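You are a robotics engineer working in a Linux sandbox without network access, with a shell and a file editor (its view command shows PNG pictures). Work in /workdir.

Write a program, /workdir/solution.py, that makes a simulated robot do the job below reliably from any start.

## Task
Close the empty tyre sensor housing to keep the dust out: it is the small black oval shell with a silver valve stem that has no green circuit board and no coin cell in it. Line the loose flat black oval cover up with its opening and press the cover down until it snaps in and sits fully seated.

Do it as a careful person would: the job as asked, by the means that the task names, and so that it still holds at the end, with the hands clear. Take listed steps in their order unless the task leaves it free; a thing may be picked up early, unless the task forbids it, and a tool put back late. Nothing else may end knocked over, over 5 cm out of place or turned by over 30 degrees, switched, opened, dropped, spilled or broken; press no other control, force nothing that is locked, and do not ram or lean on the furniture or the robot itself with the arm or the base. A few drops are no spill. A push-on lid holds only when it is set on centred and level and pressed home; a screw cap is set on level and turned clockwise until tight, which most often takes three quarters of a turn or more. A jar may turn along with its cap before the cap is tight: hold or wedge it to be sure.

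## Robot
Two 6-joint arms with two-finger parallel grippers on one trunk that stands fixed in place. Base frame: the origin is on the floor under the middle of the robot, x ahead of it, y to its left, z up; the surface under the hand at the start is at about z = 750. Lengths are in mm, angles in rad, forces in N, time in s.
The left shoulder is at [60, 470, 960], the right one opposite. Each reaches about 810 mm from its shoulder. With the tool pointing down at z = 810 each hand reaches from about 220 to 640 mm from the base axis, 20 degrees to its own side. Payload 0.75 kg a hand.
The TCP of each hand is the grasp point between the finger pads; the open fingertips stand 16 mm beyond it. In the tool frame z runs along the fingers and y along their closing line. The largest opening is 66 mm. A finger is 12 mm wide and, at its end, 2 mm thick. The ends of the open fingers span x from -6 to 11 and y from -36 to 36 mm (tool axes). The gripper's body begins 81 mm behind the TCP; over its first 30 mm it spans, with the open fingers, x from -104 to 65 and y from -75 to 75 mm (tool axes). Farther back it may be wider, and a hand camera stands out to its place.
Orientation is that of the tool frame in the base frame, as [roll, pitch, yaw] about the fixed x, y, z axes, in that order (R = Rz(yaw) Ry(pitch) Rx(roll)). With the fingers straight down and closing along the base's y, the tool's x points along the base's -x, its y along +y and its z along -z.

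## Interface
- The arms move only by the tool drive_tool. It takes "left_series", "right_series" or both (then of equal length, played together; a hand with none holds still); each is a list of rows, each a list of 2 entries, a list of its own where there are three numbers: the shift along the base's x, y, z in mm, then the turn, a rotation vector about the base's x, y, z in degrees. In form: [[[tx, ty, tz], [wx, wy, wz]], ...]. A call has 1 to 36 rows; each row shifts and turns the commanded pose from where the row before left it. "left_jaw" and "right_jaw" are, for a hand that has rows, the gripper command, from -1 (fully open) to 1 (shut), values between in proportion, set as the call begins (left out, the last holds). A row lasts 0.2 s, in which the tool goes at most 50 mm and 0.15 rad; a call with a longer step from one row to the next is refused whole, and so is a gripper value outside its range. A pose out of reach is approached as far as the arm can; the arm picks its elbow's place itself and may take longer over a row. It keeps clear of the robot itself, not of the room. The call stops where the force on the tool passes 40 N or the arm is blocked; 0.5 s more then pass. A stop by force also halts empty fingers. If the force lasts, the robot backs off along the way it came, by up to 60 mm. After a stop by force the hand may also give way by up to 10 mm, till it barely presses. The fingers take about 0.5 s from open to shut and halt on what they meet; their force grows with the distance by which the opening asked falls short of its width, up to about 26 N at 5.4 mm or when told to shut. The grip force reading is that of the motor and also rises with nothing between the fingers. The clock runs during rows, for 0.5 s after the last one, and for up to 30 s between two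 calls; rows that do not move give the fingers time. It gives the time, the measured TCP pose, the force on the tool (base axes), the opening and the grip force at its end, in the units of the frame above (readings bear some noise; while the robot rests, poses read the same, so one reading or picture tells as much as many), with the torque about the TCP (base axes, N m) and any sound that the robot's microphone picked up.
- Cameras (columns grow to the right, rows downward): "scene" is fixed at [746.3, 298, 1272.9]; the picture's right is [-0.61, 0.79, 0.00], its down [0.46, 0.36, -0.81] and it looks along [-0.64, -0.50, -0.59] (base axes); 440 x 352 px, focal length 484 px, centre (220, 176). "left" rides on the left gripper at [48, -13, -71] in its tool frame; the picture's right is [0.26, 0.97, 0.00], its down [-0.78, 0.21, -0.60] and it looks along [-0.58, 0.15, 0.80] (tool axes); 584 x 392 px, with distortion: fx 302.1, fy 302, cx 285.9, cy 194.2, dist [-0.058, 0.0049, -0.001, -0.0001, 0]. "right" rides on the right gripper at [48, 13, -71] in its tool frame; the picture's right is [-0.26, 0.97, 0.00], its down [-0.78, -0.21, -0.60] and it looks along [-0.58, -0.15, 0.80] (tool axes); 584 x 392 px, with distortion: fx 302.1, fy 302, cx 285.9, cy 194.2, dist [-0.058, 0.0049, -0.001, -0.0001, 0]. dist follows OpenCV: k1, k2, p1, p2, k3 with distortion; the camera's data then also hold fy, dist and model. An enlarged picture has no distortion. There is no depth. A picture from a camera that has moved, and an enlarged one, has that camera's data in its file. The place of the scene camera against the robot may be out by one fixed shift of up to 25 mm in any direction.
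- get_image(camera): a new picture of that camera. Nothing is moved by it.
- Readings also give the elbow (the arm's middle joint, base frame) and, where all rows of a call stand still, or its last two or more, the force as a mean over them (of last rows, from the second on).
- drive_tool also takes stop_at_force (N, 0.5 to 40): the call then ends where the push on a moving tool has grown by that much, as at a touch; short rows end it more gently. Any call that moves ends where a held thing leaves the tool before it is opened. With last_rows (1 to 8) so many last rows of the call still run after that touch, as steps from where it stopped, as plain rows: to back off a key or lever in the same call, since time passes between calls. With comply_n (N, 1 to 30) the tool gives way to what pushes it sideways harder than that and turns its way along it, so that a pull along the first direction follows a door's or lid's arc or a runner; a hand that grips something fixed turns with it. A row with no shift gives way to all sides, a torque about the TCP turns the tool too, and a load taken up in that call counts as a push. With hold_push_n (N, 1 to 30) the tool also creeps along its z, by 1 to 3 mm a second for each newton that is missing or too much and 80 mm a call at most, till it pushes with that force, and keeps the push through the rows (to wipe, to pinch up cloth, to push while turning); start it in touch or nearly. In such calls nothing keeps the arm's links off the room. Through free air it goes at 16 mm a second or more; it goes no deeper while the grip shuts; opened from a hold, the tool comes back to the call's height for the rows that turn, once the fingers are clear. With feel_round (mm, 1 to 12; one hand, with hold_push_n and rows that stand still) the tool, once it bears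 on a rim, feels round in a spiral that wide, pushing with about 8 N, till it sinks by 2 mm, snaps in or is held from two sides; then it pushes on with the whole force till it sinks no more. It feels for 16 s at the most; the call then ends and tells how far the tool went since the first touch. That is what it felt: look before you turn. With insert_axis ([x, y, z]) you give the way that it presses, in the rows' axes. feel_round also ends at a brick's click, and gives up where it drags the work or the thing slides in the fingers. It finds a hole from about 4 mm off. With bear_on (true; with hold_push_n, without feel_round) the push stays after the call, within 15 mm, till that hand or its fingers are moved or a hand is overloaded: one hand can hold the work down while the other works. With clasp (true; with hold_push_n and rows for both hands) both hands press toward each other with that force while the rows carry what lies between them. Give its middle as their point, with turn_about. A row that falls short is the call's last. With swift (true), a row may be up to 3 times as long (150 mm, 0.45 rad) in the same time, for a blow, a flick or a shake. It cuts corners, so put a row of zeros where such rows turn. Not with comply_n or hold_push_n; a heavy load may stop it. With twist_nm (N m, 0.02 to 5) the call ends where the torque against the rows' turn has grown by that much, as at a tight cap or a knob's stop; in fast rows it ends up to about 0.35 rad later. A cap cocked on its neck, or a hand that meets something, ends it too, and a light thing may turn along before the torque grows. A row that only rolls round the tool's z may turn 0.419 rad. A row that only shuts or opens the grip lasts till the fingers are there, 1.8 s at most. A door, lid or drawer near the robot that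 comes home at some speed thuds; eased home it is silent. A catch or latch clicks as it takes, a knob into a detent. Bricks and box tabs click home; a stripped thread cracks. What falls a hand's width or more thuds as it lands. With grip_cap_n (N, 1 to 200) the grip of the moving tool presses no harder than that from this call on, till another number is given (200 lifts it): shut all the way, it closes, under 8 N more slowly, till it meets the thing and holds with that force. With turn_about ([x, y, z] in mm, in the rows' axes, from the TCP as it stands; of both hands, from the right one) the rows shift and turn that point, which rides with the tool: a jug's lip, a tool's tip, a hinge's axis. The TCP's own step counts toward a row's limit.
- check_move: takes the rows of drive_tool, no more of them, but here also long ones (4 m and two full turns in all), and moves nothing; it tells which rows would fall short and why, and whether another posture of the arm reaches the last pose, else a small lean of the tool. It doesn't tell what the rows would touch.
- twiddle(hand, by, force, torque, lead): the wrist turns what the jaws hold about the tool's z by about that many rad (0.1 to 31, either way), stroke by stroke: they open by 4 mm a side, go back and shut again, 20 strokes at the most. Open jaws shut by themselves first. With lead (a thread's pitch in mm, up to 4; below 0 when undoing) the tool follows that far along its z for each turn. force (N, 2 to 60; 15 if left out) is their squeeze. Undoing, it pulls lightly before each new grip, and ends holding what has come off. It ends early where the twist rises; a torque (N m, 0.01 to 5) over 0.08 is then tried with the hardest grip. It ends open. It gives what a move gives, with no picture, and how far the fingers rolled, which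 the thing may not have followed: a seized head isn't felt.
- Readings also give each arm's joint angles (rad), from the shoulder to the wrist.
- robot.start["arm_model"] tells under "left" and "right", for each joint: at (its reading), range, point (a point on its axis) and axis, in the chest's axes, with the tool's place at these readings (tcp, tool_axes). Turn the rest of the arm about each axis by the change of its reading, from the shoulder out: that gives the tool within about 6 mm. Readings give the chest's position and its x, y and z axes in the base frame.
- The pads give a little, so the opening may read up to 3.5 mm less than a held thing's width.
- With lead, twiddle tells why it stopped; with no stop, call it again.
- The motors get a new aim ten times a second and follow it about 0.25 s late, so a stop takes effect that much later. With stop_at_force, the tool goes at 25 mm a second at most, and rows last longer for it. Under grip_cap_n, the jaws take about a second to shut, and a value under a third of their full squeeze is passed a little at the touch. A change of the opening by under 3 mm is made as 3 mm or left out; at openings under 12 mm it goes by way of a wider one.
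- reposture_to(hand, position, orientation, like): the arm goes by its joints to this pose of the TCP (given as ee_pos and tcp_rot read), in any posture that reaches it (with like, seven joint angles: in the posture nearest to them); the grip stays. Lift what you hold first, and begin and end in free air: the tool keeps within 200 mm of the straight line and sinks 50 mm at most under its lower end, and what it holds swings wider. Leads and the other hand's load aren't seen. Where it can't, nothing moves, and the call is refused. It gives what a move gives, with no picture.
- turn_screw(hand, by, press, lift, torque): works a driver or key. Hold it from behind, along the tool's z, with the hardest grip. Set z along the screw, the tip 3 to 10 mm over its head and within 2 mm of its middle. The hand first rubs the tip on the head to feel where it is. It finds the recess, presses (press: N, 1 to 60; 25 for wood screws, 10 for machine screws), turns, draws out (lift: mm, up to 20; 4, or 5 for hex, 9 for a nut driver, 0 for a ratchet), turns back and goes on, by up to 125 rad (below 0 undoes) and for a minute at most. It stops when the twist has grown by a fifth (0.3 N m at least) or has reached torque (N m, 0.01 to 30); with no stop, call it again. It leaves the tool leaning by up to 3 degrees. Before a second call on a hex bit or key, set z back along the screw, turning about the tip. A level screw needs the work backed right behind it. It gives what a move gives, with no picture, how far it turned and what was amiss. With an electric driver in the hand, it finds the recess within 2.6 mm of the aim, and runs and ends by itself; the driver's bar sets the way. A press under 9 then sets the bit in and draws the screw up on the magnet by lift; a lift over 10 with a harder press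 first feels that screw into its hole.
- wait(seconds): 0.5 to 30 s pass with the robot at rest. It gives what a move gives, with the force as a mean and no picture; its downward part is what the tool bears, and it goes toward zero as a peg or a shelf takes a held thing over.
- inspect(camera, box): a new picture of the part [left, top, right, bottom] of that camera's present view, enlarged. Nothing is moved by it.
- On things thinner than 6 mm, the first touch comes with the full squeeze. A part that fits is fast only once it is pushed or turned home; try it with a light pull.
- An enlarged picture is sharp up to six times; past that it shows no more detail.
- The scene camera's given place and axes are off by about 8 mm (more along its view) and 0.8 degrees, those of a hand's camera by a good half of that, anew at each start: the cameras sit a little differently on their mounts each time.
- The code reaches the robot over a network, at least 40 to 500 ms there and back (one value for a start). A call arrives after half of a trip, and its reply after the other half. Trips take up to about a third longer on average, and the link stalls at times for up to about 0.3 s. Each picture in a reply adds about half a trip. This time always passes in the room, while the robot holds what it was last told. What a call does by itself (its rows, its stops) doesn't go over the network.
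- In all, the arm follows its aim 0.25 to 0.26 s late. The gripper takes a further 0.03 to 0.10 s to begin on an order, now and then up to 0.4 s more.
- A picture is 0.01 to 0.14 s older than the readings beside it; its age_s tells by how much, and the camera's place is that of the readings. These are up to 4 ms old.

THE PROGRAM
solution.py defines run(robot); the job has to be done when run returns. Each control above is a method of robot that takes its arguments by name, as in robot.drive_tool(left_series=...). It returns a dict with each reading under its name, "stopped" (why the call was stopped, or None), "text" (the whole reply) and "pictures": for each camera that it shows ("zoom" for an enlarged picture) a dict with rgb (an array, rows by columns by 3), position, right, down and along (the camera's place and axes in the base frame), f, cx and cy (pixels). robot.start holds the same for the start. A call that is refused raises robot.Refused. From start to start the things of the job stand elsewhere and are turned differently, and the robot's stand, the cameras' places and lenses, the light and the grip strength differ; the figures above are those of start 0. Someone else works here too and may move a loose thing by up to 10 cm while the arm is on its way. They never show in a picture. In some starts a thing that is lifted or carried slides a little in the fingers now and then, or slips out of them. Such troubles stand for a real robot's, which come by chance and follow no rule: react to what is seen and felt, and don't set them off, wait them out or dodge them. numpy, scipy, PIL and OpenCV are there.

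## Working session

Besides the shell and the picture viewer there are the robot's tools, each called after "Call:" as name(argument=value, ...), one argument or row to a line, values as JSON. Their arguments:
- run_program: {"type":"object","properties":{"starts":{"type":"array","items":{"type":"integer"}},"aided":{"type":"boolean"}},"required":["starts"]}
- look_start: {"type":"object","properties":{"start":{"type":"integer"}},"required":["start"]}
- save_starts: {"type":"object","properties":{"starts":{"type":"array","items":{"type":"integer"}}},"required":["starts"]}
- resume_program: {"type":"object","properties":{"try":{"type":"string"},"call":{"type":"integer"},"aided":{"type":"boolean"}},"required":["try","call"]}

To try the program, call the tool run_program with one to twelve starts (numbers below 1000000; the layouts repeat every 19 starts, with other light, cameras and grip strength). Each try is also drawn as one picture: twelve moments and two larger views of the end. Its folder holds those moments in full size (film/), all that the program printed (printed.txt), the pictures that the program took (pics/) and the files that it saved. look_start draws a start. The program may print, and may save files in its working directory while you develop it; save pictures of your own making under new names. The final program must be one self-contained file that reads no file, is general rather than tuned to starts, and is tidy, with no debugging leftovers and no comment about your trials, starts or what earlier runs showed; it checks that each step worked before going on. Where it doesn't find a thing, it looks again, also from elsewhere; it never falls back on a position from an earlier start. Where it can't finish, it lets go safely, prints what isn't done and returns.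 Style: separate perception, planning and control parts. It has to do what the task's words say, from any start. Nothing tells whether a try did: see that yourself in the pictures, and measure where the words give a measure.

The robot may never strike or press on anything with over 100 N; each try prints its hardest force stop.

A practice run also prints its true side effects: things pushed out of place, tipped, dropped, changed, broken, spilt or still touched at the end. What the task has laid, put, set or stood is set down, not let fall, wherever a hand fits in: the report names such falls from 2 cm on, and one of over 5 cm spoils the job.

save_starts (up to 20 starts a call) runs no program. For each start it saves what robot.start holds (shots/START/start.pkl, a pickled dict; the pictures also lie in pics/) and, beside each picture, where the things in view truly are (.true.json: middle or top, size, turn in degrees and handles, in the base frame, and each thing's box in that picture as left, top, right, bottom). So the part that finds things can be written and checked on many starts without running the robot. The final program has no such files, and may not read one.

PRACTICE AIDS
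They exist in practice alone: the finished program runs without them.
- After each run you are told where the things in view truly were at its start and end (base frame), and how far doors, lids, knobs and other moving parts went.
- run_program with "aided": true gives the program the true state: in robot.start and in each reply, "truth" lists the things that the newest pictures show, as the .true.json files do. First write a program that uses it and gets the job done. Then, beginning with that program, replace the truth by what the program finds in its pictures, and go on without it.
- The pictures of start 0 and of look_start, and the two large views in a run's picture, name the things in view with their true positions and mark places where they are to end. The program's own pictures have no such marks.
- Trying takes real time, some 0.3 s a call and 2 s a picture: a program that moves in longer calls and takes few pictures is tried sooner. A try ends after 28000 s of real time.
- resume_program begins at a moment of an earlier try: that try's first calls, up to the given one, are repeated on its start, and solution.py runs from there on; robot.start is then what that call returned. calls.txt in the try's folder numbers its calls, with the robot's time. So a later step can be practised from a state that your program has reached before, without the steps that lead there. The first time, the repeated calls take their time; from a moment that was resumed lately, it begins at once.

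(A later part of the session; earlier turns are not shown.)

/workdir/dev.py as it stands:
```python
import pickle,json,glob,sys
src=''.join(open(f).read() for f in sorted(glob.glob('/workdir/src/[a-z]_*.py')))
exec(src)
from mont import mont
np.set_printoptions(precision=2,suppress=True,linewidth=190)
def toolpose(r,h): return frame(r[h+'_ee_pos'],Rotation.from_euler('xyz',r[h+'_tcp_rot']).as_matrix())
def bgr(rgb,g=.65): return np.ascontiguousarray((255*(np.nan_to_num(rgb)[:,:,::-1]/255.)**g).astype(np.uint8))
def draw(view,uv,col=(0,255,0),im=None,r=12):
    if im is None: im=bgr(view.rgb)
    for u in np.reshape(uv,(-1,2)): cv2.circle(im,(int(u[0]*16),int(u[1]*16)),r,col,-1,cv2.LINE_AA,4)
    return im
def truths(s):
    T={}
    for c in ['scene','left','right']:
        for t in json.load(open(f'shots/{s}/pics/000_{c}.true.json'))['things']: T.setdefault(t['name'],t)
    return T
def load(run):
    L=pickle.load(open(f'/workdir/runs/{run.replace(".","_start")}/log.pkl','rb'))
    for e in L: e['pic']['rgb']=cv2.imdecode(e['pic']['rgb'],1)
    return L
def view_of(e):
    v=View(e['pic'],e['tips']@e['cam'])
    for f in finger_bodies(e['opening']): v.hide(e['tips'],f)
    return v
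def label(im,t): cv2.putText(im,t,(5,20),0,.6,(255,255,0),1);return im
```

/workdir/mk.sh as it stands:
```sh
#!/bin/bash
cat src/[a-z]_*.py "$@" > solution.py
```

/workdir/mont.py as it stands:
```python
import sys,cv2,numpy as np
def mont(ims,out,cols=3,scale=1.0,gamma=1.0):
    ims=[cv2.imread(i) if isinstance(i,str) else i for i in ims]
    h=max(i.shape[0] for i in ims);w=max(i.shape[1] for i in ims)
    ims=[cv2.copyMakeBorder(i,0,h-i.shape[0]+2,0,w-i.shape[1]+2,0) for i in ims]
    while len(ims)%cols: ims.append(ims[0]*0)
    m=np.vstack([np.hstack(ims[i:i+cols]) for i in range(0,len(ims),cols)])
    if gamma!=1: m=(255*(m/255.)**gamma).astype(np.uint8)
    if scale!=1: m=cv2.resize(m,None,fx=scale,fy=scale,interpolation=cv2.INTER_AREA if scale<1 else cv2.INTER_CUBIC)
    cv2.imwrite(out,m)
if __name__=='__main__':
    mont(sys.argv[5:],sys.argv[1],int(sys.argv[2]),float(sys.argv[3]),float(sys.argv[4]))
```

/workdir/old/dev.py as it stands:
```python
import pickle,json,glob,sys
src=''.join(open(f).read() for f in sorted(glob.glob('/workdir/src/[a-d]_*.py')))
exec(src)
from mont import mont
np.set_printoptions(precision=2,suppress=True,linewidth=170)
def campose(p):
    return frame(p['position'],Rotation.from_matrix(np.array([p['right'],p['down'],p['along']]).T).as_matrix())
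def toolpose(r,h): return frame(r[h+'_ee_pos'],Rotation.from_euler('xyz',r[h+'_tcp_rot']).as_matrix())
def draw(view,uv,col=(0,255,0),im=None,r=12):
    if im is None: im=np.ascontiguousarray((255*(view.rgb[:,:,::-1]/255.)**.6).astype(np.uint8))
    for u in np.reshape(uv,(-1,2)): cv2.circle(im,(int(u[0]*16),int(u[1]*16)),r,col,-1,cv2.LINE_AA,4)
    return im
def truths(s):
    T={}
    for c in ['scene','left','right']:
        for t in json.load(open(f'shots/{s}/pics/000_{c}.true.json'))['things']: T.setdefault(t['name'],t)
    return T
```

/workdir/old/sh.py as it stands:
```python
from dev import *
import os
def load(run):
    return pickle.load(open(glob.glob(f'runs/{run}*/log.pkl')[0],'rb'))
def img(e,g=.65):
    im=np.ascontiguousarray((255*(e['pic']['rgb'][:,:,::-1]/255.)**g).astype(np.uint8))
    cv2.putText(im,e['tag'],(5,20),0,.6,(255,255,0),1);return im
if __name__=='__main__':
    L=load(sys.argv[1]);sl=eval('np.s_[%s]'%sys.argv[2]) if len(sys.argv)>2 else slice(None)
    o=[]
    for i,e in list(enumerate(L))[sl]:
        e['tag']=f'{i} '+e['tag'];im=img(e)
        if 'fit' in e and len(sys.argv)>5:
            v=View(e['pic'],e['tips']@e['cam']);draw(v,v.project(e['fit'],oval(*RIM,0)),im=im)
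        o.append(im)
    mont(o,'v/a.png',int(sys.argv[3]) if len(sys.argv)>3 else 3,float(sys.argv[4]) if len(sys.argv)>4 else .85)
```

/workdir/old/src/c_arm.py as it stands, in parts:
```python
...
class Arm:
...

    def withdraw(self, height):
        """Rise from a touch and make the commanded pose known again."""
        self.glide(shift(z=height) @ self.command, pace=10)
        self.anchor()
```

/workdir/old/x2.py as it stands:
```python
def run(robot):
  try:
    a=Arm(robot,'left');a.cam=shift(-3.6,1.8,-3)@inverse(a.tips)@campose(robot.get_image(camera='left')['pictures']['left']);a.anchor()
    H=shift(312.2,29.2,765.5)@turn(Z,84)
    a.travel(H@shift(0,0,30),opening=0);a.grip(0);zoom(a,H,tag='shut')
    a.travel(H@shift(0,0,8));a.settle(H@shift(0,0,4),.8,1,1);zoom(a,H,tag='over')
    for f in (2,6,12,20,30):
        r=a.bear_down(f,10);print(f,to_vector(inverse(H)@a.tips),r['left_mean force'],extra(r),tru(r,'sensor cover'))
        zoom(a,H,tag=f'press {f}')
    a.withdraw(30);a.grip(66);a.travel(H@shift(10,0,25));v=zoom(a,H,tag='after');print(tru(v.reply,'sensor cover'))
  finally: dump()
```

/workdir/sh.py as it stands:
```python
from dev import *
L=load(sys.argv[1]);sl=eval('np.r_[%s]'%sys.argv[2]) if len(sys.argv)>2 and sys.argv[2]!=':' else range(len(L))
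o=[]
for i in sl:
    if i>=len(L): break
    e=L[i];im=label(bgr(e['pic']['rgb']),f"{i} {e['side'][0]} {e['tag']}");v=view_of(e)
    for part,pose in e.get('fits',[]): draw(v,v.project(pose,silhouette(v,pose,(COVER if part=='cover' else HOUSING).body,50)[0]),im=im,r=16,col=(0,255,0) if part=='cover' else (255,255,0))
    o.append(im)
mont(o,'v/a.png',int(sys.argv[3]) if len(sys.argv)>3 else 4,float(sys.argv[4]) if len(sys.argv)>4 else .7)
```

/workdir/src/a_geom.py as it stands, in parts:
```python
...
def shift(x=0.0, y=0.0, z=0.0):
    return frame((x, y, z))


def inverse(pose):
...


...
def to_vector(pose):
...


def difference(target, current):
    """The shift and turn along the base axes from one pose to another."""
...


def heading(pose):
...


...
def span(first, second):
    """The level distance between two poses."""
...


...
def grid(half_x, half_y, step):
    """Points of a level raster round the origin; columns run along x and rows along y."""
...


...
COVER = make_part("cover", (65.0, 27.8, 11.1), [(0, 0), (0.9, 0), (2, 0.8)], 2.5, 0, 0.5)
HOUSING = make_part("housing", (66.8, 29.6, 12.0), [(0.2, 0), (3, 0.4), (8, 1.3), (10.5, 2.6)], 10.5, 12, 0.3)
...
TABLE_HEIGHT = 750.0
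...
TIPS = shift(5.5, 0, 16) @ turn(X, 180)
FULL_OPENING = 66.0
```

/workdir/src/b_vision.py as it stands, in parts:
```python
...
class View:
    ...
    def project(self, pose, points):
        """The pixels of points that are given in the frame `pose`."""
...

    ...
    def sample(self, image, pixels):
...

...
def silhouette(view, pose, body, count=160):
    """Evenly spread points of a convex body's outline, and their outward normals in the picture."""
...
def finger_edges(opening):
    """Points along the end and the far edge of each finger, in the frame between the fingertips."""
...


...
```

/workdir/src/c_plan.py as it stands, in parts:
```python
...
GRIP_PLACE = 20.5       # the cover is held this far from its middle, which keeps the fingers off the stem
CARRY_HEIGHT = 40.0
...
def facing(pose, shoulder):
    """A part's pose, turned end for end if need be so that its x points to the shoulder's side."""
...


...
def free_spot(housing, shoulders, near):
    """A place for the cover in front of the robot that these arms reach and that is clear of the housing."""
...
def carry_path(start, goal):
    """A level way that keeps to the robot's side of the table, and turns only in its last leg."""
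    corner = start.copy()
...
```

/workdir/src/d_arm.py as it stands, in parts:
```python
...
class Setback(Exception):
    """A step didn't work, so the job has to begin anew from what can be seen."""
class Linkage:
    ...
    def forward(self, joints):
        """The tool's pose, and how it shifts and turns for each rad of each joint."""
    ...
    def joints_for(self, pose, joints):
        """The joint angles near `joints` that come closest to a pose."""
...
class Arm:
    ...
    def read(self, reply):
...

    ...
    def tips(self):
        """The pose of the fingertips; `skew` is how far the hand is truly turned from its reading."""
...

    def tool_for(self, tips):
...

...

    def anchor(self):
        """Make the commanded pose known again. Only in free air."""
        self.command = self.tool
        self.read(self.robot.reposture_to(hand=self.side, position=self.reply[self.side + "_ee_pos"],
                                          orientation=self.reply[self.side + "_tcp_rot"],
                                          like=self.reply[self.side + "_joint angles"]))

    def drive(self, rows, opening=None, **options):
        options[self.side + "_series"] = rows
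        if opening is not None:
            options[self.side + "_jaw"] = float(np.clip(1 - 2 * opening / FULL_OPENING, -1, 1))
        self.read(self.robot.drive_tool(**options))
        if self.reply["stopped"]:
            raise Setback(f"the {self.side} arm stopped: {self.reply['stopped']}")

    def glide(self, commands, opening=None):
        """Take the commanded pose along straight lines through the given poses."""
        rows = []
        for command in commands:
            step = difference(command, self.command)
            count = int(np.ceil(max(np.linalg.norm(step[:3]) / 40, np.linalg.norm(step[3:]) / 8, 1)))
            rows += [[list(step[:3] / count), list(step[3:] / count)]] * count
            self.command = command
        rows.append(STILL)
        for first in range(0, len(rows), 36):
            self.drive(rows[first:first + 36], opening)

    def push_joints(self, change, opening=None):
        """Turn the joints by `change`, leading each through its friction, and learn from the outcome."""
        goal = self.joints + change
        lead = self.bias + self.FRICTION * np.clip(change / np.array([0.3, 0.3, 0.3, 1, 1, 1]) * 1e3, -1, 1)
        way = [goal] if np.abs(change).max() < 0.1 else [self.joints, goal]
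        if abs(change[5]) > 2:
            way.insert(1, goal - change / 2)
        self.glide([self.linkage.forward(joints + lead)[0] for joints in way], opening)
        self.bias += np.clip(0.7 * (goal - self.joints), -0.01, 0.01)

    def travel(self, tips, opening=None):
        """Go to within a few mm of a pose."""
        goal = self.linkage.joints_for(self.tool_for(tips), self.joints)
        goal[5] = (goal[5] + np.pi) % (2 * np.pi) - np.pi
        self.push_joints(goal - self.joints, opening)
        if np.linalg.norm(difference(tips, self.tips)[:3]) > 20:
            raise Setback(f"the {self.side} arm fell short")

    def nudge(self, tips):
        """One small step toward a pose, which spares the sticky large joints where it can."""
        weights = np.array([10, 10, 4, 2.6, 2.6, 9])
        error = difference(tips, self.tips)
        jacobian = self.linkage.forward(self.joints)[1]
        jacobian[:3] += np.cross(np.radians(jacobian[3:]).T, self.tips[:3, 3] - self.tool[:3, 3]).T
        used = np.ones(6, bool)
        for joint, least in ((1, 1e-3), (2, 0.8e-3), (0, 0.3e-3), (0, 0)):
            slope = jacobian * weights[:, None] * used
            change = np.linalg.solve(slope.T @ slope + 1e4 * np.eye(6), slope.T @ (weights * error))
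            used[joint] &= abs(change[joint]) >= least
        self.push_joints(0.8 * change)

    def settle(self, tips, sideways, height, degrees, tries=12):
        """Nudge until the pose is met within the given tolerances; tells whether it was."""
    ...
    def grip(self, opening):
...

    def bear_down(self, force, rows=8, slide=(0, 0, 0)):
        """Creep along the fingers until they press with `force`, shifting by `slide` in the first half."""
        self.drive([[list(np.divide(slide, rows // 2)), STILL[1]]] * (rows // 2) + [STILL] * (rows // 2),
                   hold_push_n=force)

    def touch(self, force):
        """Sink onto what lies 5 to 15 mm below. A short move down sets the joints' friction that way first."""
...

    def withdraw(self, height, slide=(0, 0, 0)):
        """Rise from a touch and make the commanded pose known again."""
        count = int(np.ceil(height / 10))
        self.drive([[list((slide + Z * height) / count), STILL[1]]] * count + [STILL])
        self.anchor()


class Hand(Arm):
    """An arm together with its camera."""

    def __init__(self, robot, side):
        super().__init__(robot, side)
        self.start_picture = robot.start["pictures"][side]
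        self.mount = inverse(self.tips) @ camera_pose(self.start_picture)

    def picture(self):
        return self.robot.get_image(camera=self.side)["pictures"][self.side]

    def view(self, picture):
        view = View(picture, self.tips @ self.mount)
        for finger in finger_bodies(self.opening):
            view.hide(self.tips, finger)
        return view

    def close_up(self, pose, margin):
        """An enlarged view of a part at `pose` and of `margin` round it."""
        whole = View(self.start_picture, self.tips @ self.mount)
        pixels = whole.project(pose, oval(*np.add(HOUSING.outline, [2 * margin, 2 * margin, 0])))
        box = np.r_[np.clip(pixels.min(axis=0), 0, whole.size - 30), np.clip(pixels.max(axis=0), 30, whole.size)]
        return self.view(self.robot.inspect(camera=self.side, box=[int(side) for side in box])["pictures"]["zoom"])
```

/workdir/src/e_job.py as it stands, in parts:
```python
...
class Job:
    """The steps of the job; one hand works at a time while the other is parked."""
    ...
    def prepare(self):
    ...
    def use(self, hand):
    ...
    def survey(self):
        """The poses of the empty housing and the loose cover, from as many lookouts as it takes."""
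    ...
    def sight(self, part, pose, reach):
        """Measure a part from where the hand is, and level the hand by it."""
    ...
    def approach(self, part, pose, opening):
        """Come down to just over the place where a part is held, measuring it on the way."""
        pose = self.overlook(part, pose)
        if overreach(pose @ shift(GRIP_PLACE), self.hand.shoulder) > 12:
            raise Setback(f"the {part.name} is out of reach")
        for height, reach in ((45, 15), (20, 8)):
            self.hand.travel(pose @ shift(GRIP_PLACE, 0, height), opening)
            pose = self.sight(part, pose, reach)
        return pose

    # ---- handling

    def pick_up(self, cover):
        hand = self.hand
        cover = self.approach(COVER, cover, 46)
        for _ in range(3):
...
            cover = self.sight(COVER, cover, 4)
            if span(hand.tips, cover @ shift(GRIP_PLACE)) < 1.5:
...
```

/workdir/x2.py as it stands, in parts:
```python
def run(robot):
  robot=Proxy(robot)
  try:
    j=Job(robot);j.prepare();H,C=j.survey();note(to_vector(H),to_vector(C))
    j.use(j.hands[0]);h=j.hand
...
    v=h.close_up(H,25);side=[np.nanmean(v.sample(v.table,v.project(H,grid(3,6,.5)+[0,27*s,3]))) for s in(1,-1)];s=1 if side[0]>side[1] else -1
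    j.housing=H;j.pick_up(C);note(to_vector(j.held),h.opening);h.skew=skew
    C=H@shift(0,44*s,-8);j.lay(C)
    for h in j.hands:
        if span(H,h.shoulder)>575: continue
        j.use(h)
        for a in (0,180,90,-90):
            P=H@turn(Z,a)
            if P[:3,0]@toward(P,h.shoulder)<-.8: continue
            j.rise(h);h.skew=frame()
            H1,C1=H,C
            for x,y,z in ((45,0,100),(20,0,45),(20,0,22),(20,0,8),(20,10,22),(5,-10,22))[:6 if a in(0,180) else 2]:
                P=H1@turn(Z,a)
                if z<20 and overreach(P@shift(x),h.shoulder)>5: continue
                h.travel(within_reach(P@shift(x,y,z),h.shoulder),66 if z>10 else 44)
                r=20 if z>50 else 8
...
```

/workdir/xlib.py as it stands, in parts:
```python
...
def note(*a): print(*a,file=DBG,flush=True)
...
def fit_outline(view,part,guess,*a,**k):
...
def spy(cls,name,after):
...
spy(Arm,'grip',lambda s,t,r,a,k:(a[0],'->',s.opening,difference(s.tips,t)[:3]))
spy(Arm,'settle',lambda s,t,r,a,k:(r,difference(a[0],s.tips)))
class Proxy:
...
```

```bash
cd /workdir && for s in 5 29; do sed -n '/pick_up/,$p' runs/023_start$s/dbg.txt | grep -v '^\[.*\] c[0-9]* .  ' | cut -c1-170; done
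```

```text
[8] c22 l approach<pick_up cove 0.78 rel [-20.86   0.79 -43.     0.84  -0.78   0.45] abs [399.25  97.39 752.45] 97.9 [ 0.71 -0.89]
[9] c24 l approach<pick_up cove 0.77 rel [-20.26  -0.5  -21.39  -0.28  -0.29   0.31] abs [399.78  97.31 752.92] 98.1 [-0.22 -0.07]
    settle True [-0.15  0.64  0.49  0.19 -0.4  -0.15]
[10] c27 l pick_up<_run_module_as cove 0.76 rel [-19.95  -0.07  -6.6   -0.47   0.02  -0.13] abs [399.85  97.18 752.9 ] 98.1 [-0.05  0.16]
    bear_down 3 moved [ 0.52 -0.12 -3.61 -0.04 -0.13  0.17] z 752.57 [-2.72, 2.6, 9.17]
[11] c30 l pick_up<_run_module_as cove 0.76 rel [-20.64  -0.41   0.63  -0.86   0.11  -0.26] abs [400.05  97.23 753.11] 98.1 [-0.28 -0.14]
      truth r cover [400.0, 99.0, 752.0] -90.0 2 [750.0, 754.0]
    grip 0 -> 26.7 [ 0.11 -0.53 -0.11]
      truth r cover [393.0, 107.0, 772.0] -90.0 4 [768.0, 775.0]
      truth r cover [392.0, 108.0, 769.0] -90.0 4 [765.0, 772.0]
      truth r cover [392.0, 108.0, 768.0] -90.0 4 [765.0, 772.0]
[12] c34 l measure_hold<pick_up<_ cove 0.82 rel [-20.8    0.28   1.72   0.45   0.47  -0.25] abs [391.54 105.27 769.99] 98.1 [ 3.21 -2.21]
[-20.8    0.28   1.72   0.45   0.47  -0.25] 26.7
      truth r cover [280.0, 36.0, 787.0] -89.0 6 [782.0, 792.0]
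      truth r cover [271.0, 38.0, 786.0] -103.0 6 [782.0, 791.0]
      truth r cover [271.0, 36.0, 767.0] -103.0 5 [762.0, 771.0]
      truth r cover [270.0, 37.0, 762.0] -103.0 5 [758.0, 767.0]
      truth r cover [270.0, 37.0, 751.0] -104.0 0 [750.0, 753.0]
   call 39 drive_tool ['stopped in row 7 (left hand): the held thing left the tool; the commanded pose is now the measured one'] stopped in row 7 (left hand): the held th
```

```bash
cd /workdir && head -16 runs/023_start29/dbg.txt | cut -c1-170; tail -8 runs/023_start5/dbg.txt | cut -c1-170; python3 - <<'E'
from dev import *
L=load('023.29');o=[]
for i in (10,11,12):
    e=L[i];v=view_of(e);im=draw(v,v.project(e['tips'],finger_edges(e['opening'])),r=12);o.append(im)
    print(to_vector(e['tips']),to_vector(e['tool']@TIPS),e['cam'][:3,3])
mont(o,'v/a.png',3,1)
E
```

```text
      truth housing [334.0, 29.0, 763.0] -104.0 0 [750.0, 776.0]
      truth r cover [400.0, 100.0, 751.0] -90.0 0 [750.0, 753.0]
[1] c9 l survey<_run_module_as_ cove 0.54 rel [ -55.59   86.2  -206.15    0.26    4.3   -96.28] abs [305.37  22.73 770.72] 83.4 [-2.86  2.2 ]
[1] c9 l survey<_run_module_as_ hous 0.50 rel [ -60.83   88.72 -216.14   13.65   -6.61  -97.54] abs [310.65  20.28 760.73] 82.3 [12.18  4.69]
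[2] c10 l survey<_run_module_as_ cove 0.86 rel [-135.06   12.87 -231.19    5.85    2.05  -83.78] abs [385.21  95.99 746.63] 96.0 [2.45 4.49]
[310.65  20.28 760.73   0.     0.    82.31] [385.21  95.99 746.63   0.     0.    96.04]
[3] c12 l overlook<approach hous 0.79 rel [-42.87  -2.08 -94.13   0.34   1.93   1.3 ] abs [310.45  24.31 762.38] 83.9 [0.85 1.8 ]
[4] c14 l approach<_run_module_a hous 0.67 rel [-22.02   0.82 -45.1   -0.31   0.71   0.23] abs [311.57  28.6  761.05] 84.0 [-0.43  0.41]
[5] c16 l approach<_run_module_a hous 0.55 rel [-19.74  -1.67 -20.02   0.84  -0.93   0.47] abs [312.13  29.14 761.23] 84.5 [ 0.92 -0.73]
[312.42  28.86 761.51   0.     0.    84.45] [ 0.    0.    0.    1.33 -1.49  0.02]
[7] c20 l overlook<approach<pick cove 0.85 rel [ -53.42  -15.   -104.17    1.34    3.9     1.23] abs [399.3   91.57 752.32] 97.4 [1.41 3.77]
[8] c22 l approach<pick_up cove 0.78 rel [-20.86   0.79 -43.     0.84  -0.78   0.45] abs [399.25  97.39 752.45] 97.9 [ 0.71 -0.89]
[9] c24 l approach<pick_up cove 0.77 rel [-20.26  -0.5  -21.39  -0.28  -0.29   0.31] abs [399.78  97.31 752.92] 98.1 [-0.22 -0.07]
    settle True [-0.15  0.64  0.49  0.19 -0.4  -0.15]
[10] c27 l pick_up<_run_module_as cove 0.76 rel [-19.95  -0.07  -6.6   -0.47   0.02  -0.13] abs [399.85  97.18 752.9 ] 98.1 [-0.05  0.16]
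    bear_down 3 moved [ 0.52 -0.12 -3.61 -0.04 -0.13  0.17] z 752.57 [-2.72, 2.6, 9.17]
[3] c11 l survey<_run_module_as_ cove 0.00 rel [-128.48 -166.99 -225.81    0.07    0.92 -178.46] abs [377.81 280.46 754.12] 1.6 [-0.09  0.33]
[3] c11 l survey<_run_module_as_ hous 0.00 rel [-125.63 -161.59 -219.4    -0.42    0.77 -177.09] abs [375.  275.  760.5] 3.0 [0. 0.]
[5] c15 r survey<_run_module_as_ cove 0.43 rel [ -61.91 -117.49 -200.52    0.83   -3.97 -162.34] abs [313.83   6.74 775.79] 17.4 [2.74 0.18]
[5] c15 r survey<_run_module_as_ hous 0.47 rel [ -66.68 -122.42 -214.24   -2.1    -4.7  -163.14] abs [318.61  11.63 762.06] 16.5 [ 2.93 -1.89]
[318.61  11.63 762.06   0.     0.    16.53] [452.27  96.64 751.3    0.     0.    87.7 ]
[6] c18 l overlook<approach hous 0.61 rel [-60.48  15.63 -92.99  -0.08   1.3    3.59] abs [334.1    2.16 759.87] -159.9 [-0.66  1.05]
      truth housing [387.0, -1.0, 763.0] 46.0 0 [750.0, 776.0]
      truth housing [394.0, -3.0, 763.0] 48.0 0 [750.0, 776.0]
[396.97 116.94 759.45   0.2    0.46  98.22] [396.97 116.94 759.45  -0.74   4.21  98.1 ] [50.62 14.91 93.38]
[396.62 117.59 752.57   0.64   0.31  98.4 ] [396.62 117.59 752.57  -0.46   4.14  98.28] [50.62 14.91 93.38]
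[388.7  125.94 769.24   4.35   0.36  98.39] [388.7  125.94 769.24   3.16   3.85  98.2 ] [50.62 14.91 93.38]
```

View /workdir/v/a.png

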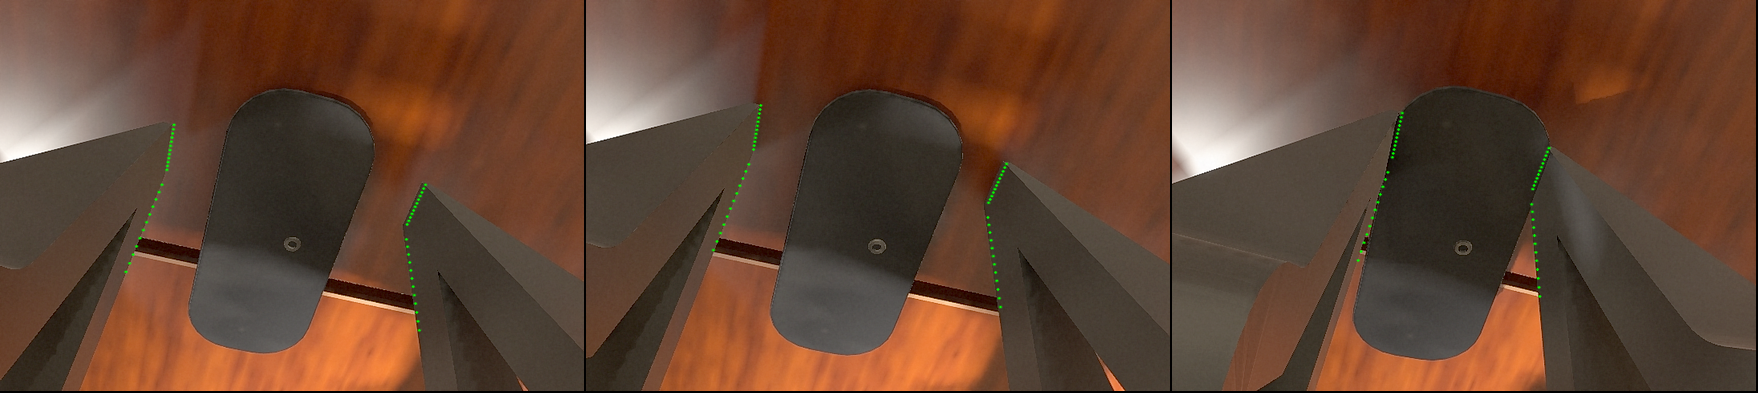

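```bash
cd /workdir && python3 - <<'E'
s=open('src/d_arm.py').read()
a=s.index('    def anchor(');b=s.index('    def glide(')
s=s[:a]+'''    def anchor(self):
        """Make the commanded pose known exactly, with the hand staying about where it is. Only in free air."""
        self.command = self.linkage.forward(self.joints + self.bias)[0]
        orientation = Rotation.from_matrix(self.command[:3, :3]).as_euler("xyz")
        self.read(self.robot.reposture_to(hand=self.side, position=list(self.command[:3, 3]),
                                          orientation=list(orientation), like=self.reply[self.side + "_joint angles"]))

    def drive(self, rows, opening=None, **options):
        options[self.side + "_series"] = rows
        if opening is not None:
            options[self.side + "_jaw"] = float(np.clip(1 - 2 * opening / FULL_OPENING, -1, 1))
        self.read(self.robot.drive_tool(**options))
        if self.reply["stopped"]:
            self.command = self.tool
            raise Setback(f"the {self.side} arm {self.reply['stopped']}")

'''+s[b:]
a=s.index('    def travel(');b=s.index('    def nudge(')
s=s[:a]+'''    def change_for(self, tips):
        """How the joints have to turn to reach a pose, with the wrist's roll kept inside its range."""
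        goal = self.linkage.joints_for(self.tool_for(tips), self.joints)
        goal[5] = (goal[5] + np.pi) % (2 * np.pi) - np.pi
        return goal - self.joints

    def travel(self, tips, opening=None):
        """Go to within a few mm of a pose."""
        self.push_joints(self.change_for(tips), opening)
        if np.linalg.norm(difference(tips, self.tips)[:3]) > 20:
            raise Setback(f"the {self.side} arm fell short")

'''+s[b:]
s=s.replace("way = [goal] if np.abs(change).max() < 0.1 else","way = [goal] if np.abs(change).max() < 0.02 else")
s=s.replace('''                   hold_push_n=force)
''','''                   hold_push_n=force)
        self.command = self.tool
''')
a=s.index('    def withdraw(');b=s.index('class Hand(')
s=s[:a]+'''    def withdraw(self, height):
        """Rise from a touch or a stop, after which the commanded pose is only roughly known."""
        bias = self.bias.copy()
        self.push_joints(self.change_for(shift(z=height) @ self.tips))
        self.bias = bias
        self.anchor()


'''+s[b:]
open('src/d_arm.py','w').write(s)

s=open('src/e_job.py').read()
a=s.index('    # ---- handling')
s=s[:a]+'''    # ---- handling the cover

    def pick_up(self, cover):
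        hand = self.hand
        cover = self.approach(COVER, cover, 46)
        for _ in range(3):
            hand.settle(cover @ shift(GRIP_PLACE, 0, 7), 0.7, 1.5, 0.7)
            cover = self.sight(COVER, cover, 4)
            if span(hand.tips, cover @ shift(GRIP_PLACE)) < 1.5:
                break
        hand.touch(3)
        cover = self.sight(COVER, cover, 4)
        self.take(cover)

    def take(self, cover):
        """Shut the fingers on the cover and lift it."""
        hand = self.hand
        hand.grip(0)
        if abs(hand.opening - COVER.outline[1] + 1) > 2:
            raise Setback("the fingers missed the cover")
        self.held = shift((inverse(hand.tips) @ cover)[0, 3], 0, 2)
        hand.withdraw(CARRY_HEIGHT - 10)

    def measure_hold(self):
        """Find how the cover sits in the fingers; it needs the bare table behind it."""
        hand = self.hand
        pose = hand.tips @ self.held
        view = hand.close_up(pose, 14)
        pose, share = fit_outline(view, COVER, pose, np.array([3, 1, 2, 2, 5, 3]), (6, 3, 1.5, 0.7, 0.5))
        if share < COVER.least_share:
            raise Setback("the cover sits badly in the fingers")
        self.held = inverse(hand.tips) @ pose

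    def carry(self, goal):
        """Take the held cover to carrying height over a pose."""
        hand = self.hand
        above = goal @ inverse(self.held)
        above[2, 3] = TABLE_HEIGHT + CARRY_HEIGHT
        for pose in carry_path(hand.tips, above):
            hand.travel(pose)

    def put_down(self, shoulders):
        """Lay the held cover on a free spot that these arms reach."""
        spot = facing(free_spot(self.housing, shoulders, self.hand.tips), self.hand.shoulder)
        self.lay(spot)
        return spot

    def lay(self, spot):
        hand = self.hand
        self.carry(spot)
        self.measure_hold()
        hand.travel(spot @ shift(z=14) @ inverse(self.held))
        hand.touch(3)
        self.held = None
        hand.grip(40)
        hand.withdraw(CARRY_HEIGHT)

    def recover(self):
        """Get the hand clear after a setback, and lay the cover down if it is still held."""
        hand = self.hand
        hand.withdraw(max(TABLE_HEIGHT + CARRY_HEIGHT - hand.tips[2, 3], 5))
        if self.held is not None and hand.opening > 20:
            self.put_down([hand.shoulder])
        self.held = None
'''
open('src/e_job.py','w').write(s)

s=open('xlib.py').read()
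s=s.replace("spy(Arm,'settle'","spy(Arm,'withdraw',lambda s,t,r,a,k:(round(a[0]),difference(s.tips,t)))\nspy(Arm,'anchor',lambda s,t,r,a,k:(difference(s.tips,t),))\nspy(Arm,'travel',lambda s,t,r,a,k:(s.side[0],a[0][:3,3].round(),round(heading(a[0])),'err',difference(s.tips,a[0])))\nspy(Arm,'settle'")
open('xlib.py','w').write(s)

s=open('x2.py').read()
a=s.index("    j=Job");b=s.index("    for h in j.hands")
s=s[:a]+'''    j=Job(robot);j.prepare()
    for k in range(4):
      try:
        H,C=j.survey();note(to_vector(H),to_vector(C));j.housing=H
        j.use(j.hands[0]);h=j.hand
        H=j.approach(HOUSING,H,66);note(to_vector(H),to_vector(h.skew));skew=h.skew
        v=h.close_up(H,25);side=[np.nanmean(v.sample(v.table,v.project(H,grid(3,6,.5)+[0,27*s,3]))) for s in(1,-1)];s=1 if side[0]>side[1] else -1
        j.housing=H;j.pick_up(C);j.measure_hold();note(to_vector(j.held),h.opening);h.skew=skew
        C=H@shift(0,44*s,-8);j.lay(C);break
      except Setback as e: note(repr(e));j.recover()
'''+s[b:]
open('x2.py','w').write(s)
E
./mk.sh xlib.py x2.py
```

```text
(no output)
```

Call:
run_program(
  starts=[5,29],
  aided=true,
)

```text
start 5: the program ran to its end; ended at 127 s after 104 calls; force stops 0; side effects: none; picture: runs/024_start5/film.png
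truly, at the start (base frame, mm): empty sensor housing middle [326.0, 21.0, 763.0], turned 22.0 degrees; valve nut middle [324.0, 34.0, 764.0], turned to 0.0 degrees (shut 0.0, open 720.0); sensor cover middle [450.0, 100.0, 751.0], turned -90.0 degrees; nail brush middle [540.0, 430.0, 767.0], turned -115.0 degrees; spares box lid middle [670.0, 176.0, 898.0], turned to -0.0 degrees (shut 0.0, open 150.0); spares box middle [672.0, 184.0, 825.0], turned -21.0 degrees; old coin cell middle [650.0, -156.0, 753.0], turned -77.0 degrees; sensor board middle [656.0, -181.0, 753.0], turned -77.0 degrees; zip bag flap middle [676.0, -56.0, 752.0], turned to -0.0 degrees (shut 0.0, open 120.0); zip bag middle [687.0, -70.0, 753.0], turned -90.0 degrees; sponge middle [615.0, 570.0, 766.0]; new coin cell middle [699.0, -85.0, 753.0], turned 28.0 degrees
truly, at the end (base frame, mm): empty sensor housing middle [355.0, -65.0, 763.0], turned 23.0 degrees; nail brush middle [540.0, 430.0, 767.0], turned -115.0 degrees; valve nut middle [353.0, -52.0, 764.0], turned to 0.0 degrees (shut 0.0, open 720.0); sensor cover middle [450.0, 100.0, 751.0], turned -90.0 degrees; bare sensor board middle [572.0, -547.0, 753.0], turned -95.0 degrees; tester button middle [600.0, -593.0, 774.0], slid to -0.0 (shut 0.0, open 2.0)
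truly, parts that move: valve nut turns from 0 (shut) to 720 (open) degrees: 0 at the start, 0 to 0 on the way, 0 at the end; spares box lid turns from 0 (shut) to 150 (open) degrees: -0 at the start, -0 to -0 on the way, -0 at the end; zip bag flap turns from 0 (shut) to 120 (open) degrees: -0 at the start, -0 to -0 on the way, -0 at the end; lamp switch slides from 0 (shut) to 12 (open) mm: 12 at the start, 12 to 12 on the way, 12 at the end; tester button slides from 0 (shut) to 2 (open) mm: -0 at the start, -0 to -0 on the way, -0 at the end; zip bag flap turns from 0 (shut) to 120 (open) degrees: -0 at the start, -0 to -0 on the way, -0 at the end; zip bag flap turns from 0 (shut) to 120 (open) degrees: -0 at the start, -0 to -0 on the way, -0 at the end

start 29: the program ran to its end; ended at 102 s after 97 calls; force stops 0; side effects: none; picture: runs/024_start29/film.png
truly, at the start (base frame, mm): empty sensor housing middle [334.0, 29.0, 763.0], turned -104.0 degrees; valve nut middle [345.0, 23.0, 764.0], turned to 0.0 degrees (shut 0.0, open 720.0); nail brush middle [490.0, 430.0, 767.0], turned -115.0 degrees; spares box lid middle [620.0, 176.0, 898.0], turned to -0.0 degrees (shut 0.0, open 150.0); sensor cover middle [400.0, 100.0, 751.0], turned -90.0 degrees; spares box middle [622.0, 184.0, 825.0], turned -21.0 degrees; lamp switch middle [283.0, 586.0, 786.0], slid to 12.0 (shut 0.0, open 12.0); old coin cell middle [600.0, -156.0, 753.0], turned -77.0 degrees; sensor board middle [606.0, -181.0, 753.0], turned -77.0 degrees; zip bag flap middle [626.0, -56.0, 752.0], turned to -0.0 degrees (shut 0.0, open 120.0); zip bag middle [637.0, -70.0, 753.0], turned -90.0 degrees; new coin cell middle [649.0, -85.0, 753.0], turned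 28.0 degrees; sponge middle [565.0, 570.0, 766.0]; zip bag flap middle [666.0, -157.0, 752.0], turned to -0.0 degrees (shut 0.0, open 120.0); new coin cell middle [684.0, -137.0, 755.0], turned -66.0 degrees; zip bag middle [675.0, -171.0, 753.0], turned -90.0 degrees
truly, at the end (base frame, mm): empty sensor housing middle [330.0, 124.0, 763.0], turned -128.0 degrees; lamp switch middle [283.0, 586.0, 786.0], slid to 12.0 (shut 0.0, open 12.0); nail brush middle [490.0, 430.0, 767.0], turned -115.0 degrees; valve nut middle [338.0, 113.0, 764.0], turned to -0.0 degrees (shut 0.0, open 720.0); bare sensor board middle [522.0, -547.0, 753.0], turned -95.0 degrees; sensor cover middle [400.0, 100.0, 751.0], turned -90.0 degrees; sponge middle [565.0, 570.0, 766.0]; spares box lid middle [620.0, 176.0, 898.0], turned to -0.0 degrees (shut 0.0, open 150.0); marker pen middle [490.0, 680.0, 759.0], turned -15.0 degrees; spares box middle [622.0, 184.0, 825.0], turned -21.0 degrees
truly, parts that move: valve nut turns from 0 (shut) to 720 (open) degrees: 0 at the start, 0 to 0 on the way, -0 at the end; spares box lid turns from 0 (shut) to 150 (open) degrees: -0 at the start, -0 to -0 on the way, -0 at the end; lamp switch slides from 0 (shut) to 12 (open) mm: 12 at the start, 12 to 12 on the way, 12 at the end; zip bag flap turns from 0 (shut) to 120 (open) degrees: -0 at the start, -0 to -0 on the way, -0 at the end; zip bag flap turns from 0 (shut) to 120 (open) degrees: -0 at the start, -0 to -0 on the way, -0 at the end; tester button slides from 0 (shut) to 2 (open) mm: -0 at the start, -0 to -0 on the way, -0 at the end; valve nut turns from 0 (shut) to 720 (open) degrees: 0 at the start, 0 to 0 on the way, 0 at the end; zip bag flap turns from 0 (shut) to 120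 (open) degrees: -0 at the start, -0 to -0 on the way, -0 at the end
```

```bash
cd /workdir && for s in 5 29; do sed -n '/pick_up/,$p' runs/024_start$s/dbg.txt | awk '/withdraw 40/{f=1} !f||/^(left|right|Set)/' | cut -c1-170; done
```

```text
(no output)
```

```bash
cd /workdir && for s in 5 29; do grep -v 'survey\|travel\|anchor' runs/024_start$s/dbg.txt | head -22 | cut -c1-170; done; python3 sh.py 024.29 0:12 4 .6
```

```text
      truth housing [326.0, 21.0, 763.0] 22.0 0 [750.0, 776.0]
      truth r cover [450.0, 100.0, 751.0] -90.0 0 [750.0, 753.0]
[317.57  11.7  761.75   0.     0.    16.66] [452.53  96.92 751.4    0.     0.    87.83]
[6] c18 l overlook<approach hous 0.54 rel [-59.95  17.31 -91.83   0.39   1.39   3.47] abs [333.8    2.19 760.18] -159.8 [-0.35  1.25]
      truth housing [346.0, -40.0, 763.0] 23.0 0 [750.0, 776.0]
      truth housing [355.0, -65.0, 763.0] 23.0 0 [750.0, 776.0]
Setback('the housing is not where it was')
    withdraw 5 [ 1.65 -1.35  5.58  0.19 -0.18  0.  ]
[340.83 -75.96 754.62   0.     0.    18.4 ] [452.42  96.37 751.16   0.     0.    87.84]
[15] c36 l overlook<approach hous 0.64 rel [-66.59  39.27 -88.7    1.45  -2.1    2.36] abs [364.02 -82.78 759.06] -159.6 [ 0.62 -2.21]
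Setback('the housing is out of reach')
    withdraw 5 [ 0.07  0.53 -0.59  0.09  0.09  0.  ]
[341.75 -75.54 753.34   0.     0.    18.48] [452.54  96.26 750.93   0.     0.    87.79]
[23] c51 l overlook<approach hous 0.68 rel [-65.78  39.58 -86.09   0.65  -3.28   1.63] abs [363.77 -82.54 759.79] -159.6 [-0.29 -3.09]
Setback('the housing is out of reach')
    withdraw 5 [-0.06 -0.27 -2.49  0.47  0.22  0.03]
[340.82 -76.02 755.46   0.     0.    17.95] [452.5   96.49 751.22   0.     0.    87.72]
[31] c67 l overlook<approach hous 0.68 rel [-66.31  39.67 -85.89   1.66  -2.56   2.83] abs [363.62 -82.8  759.64] -159.5 [ 0.69 -2.9 ]
Setback('the housing is out of reach')
    withdraw 5 [ 0.91 -0.24  4.3  -0.11 -0.04  0.11]
[32] c72 r _run_module_as_main hous 0.45 rel [-54.3    6.69 -95.56   0.08   3.36 179.08] abs [353.31 -81.14 755.64] 16.7 [1.83 0.13]
[34] c75 r _run_module_as_main hous 0.46 rel [-24.44   0.79 -40.19  -0.19   3.66 179.8 ] abs [355.67 -80.87 758.89] 16.7 [2.01 0.53]
      truth housing [334.0, 29.0, 763.0] -104.0 0 [750.0, 776.0]
      truth r cover [400.0, 100.0, 751.0] -90.0 0 [750.0, 753.0]
[309.7   21.1  760.4    0.     0.    82.27] [385.05  96.68 745.74   0.     0.    96.34]
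[3] c12 l overlook<approach hous 0.76 rel [-41.76  -3.78 -93.82   0.62   0.98   1.32] abs [310.48  24.58 762.76] 83.8 [1.12 0.96]
      truth housing [332.0, 77.0, 763.0] -117.0 0 [750.0, 776.0]
      truth housing [331.0, 85.0, 763.0] -119.0 0 [750.0, 776.0]
Setback('the housing is not where it was')
      truth housing [330.0, 124.0, 763.0] -128.0 0 [750.0, 776.0]
    withdraw 5 [ 0.35 -0.79  2.27 -0.31 -0.2  -0.01]
[296.98 121.44 754.5    0.     0.    58.64] [385.26  94.8  746.46   0.     0.    96.25]
[8] c23 l overlook<approach hous 0.24 rel [-34.61 -12.25 -97.89  -4.08  -3.57   1.32] abs [312.34 126.14 757.67] 60.1 [-4.15 -3.4 ]
Setback('the housing is not where it was')
    withdraw 5 [-1.96  0.37  4.91  0.22  0.14  0.23]
[296.8  122.07 753.36   0.     0.    58.58] [384.87  95.58 745.69   0.     0.    96.11]
[12] c31 l overlook<approach hous 0.49 rel [-34.36 -11.15 -93.92   0.23   2.21   1.27] abs [311.55 125.36 760.42] 59.8 [0.16 2.04]
[13] c33 l approach<_run_module_a hous 0.63 rel [-18.7    1.81 -44.33  -0.84   1.4    0.18] abs [312.6  129.68 759.97] 59.9 [-1.2   1.37]
[14] c35 l approach<_run_module_a hous 0.21 rel [-17.89  -5.94 -17.64   0.45   0.02  13.25] abs [318.37 130.87 761.2 ] 73.1 [ 0.54 -0.26]
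Setback('the housing is not where it was')
    withdraw 11 [ 0.1   0.17  8.59 -0.16 -0.06  0.23]
[296.72 122.24 754.32   0.     0.    58.45] [384.89  95.96 745.92   0.     0.    96.45]
[18] c44 l overlook<approach hous 0.64 rel [-33.16 -13.44 -96.34  -0.43   2.42   0.85] abs [311.35 125.54 760.09] 59.5 [-0.38  2.71]
[19] c46 l approach<_run_module_a hous 0.52 rel [-21.48  -1.2  -43.07  -1.71   0.54   0.71] abs [313.42 130.61 760.08] 60.0 [-1.41  0.53]
```

View /workdir/v/a.png

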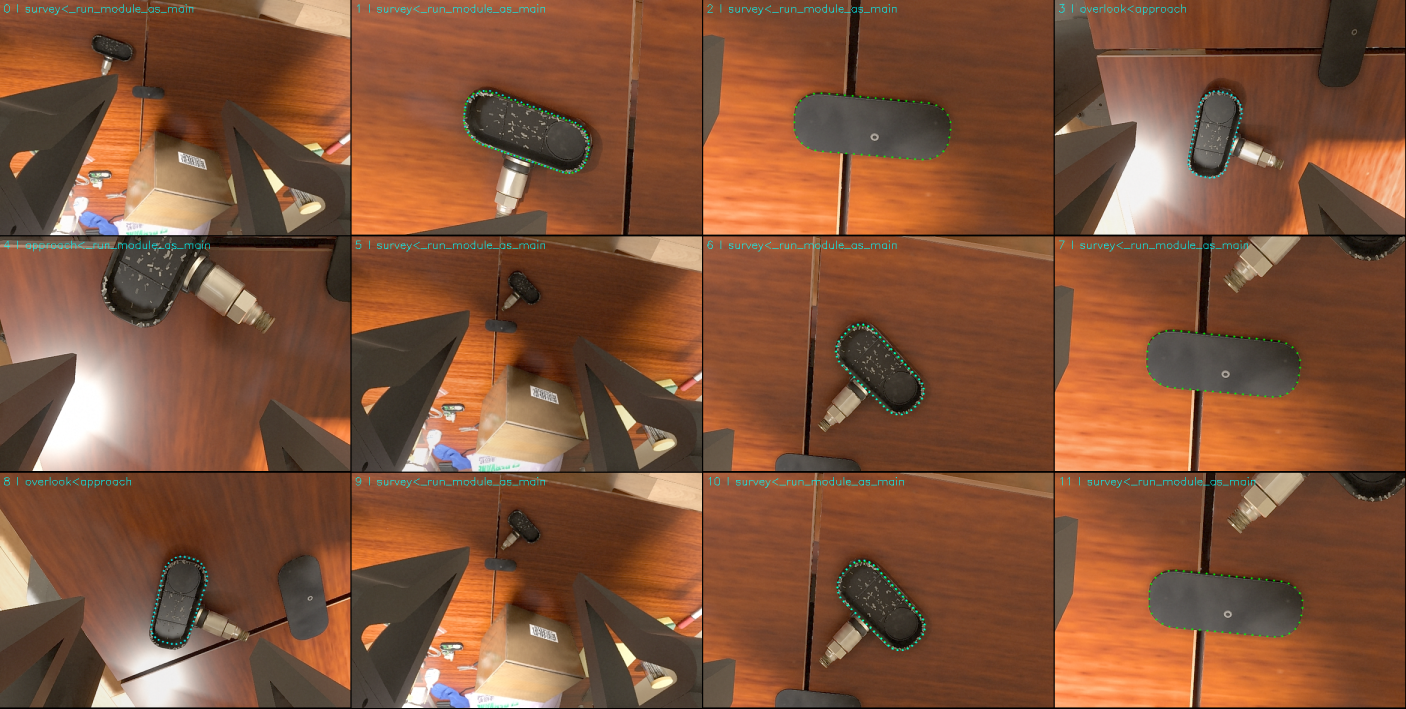

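```bash
cd /workdir && cat > t4.py <<'E'
from dev import *
L=load('024.29');M=load('024.5');o=[]
for e in (L[8],L[14],L[20],M[6],M[32]):
    v=view_of(e);im=bgr(v.rgb,1)
    for part,pose in e['fits']: draw(v,v.project(pose,silhouette(v,pose,HOUSING.body,50)[0]),im=im,r=16)
    lin=(v.rgb/255)**2.2;d=np.clip((lin[...,0]-1.15*lin[...,1])/.08,0,1)
    g=lambda a:cv2.cvtColor((255*np.clip(a,0,1)).astype(np.uint8),cv2.COLOR_GRAY2BGR)
    o+=[im,g(v.table),g(d)]
mont(o,'v/a.png',3,.75)
E
python3 t4.py
```

```text
(no output)
```

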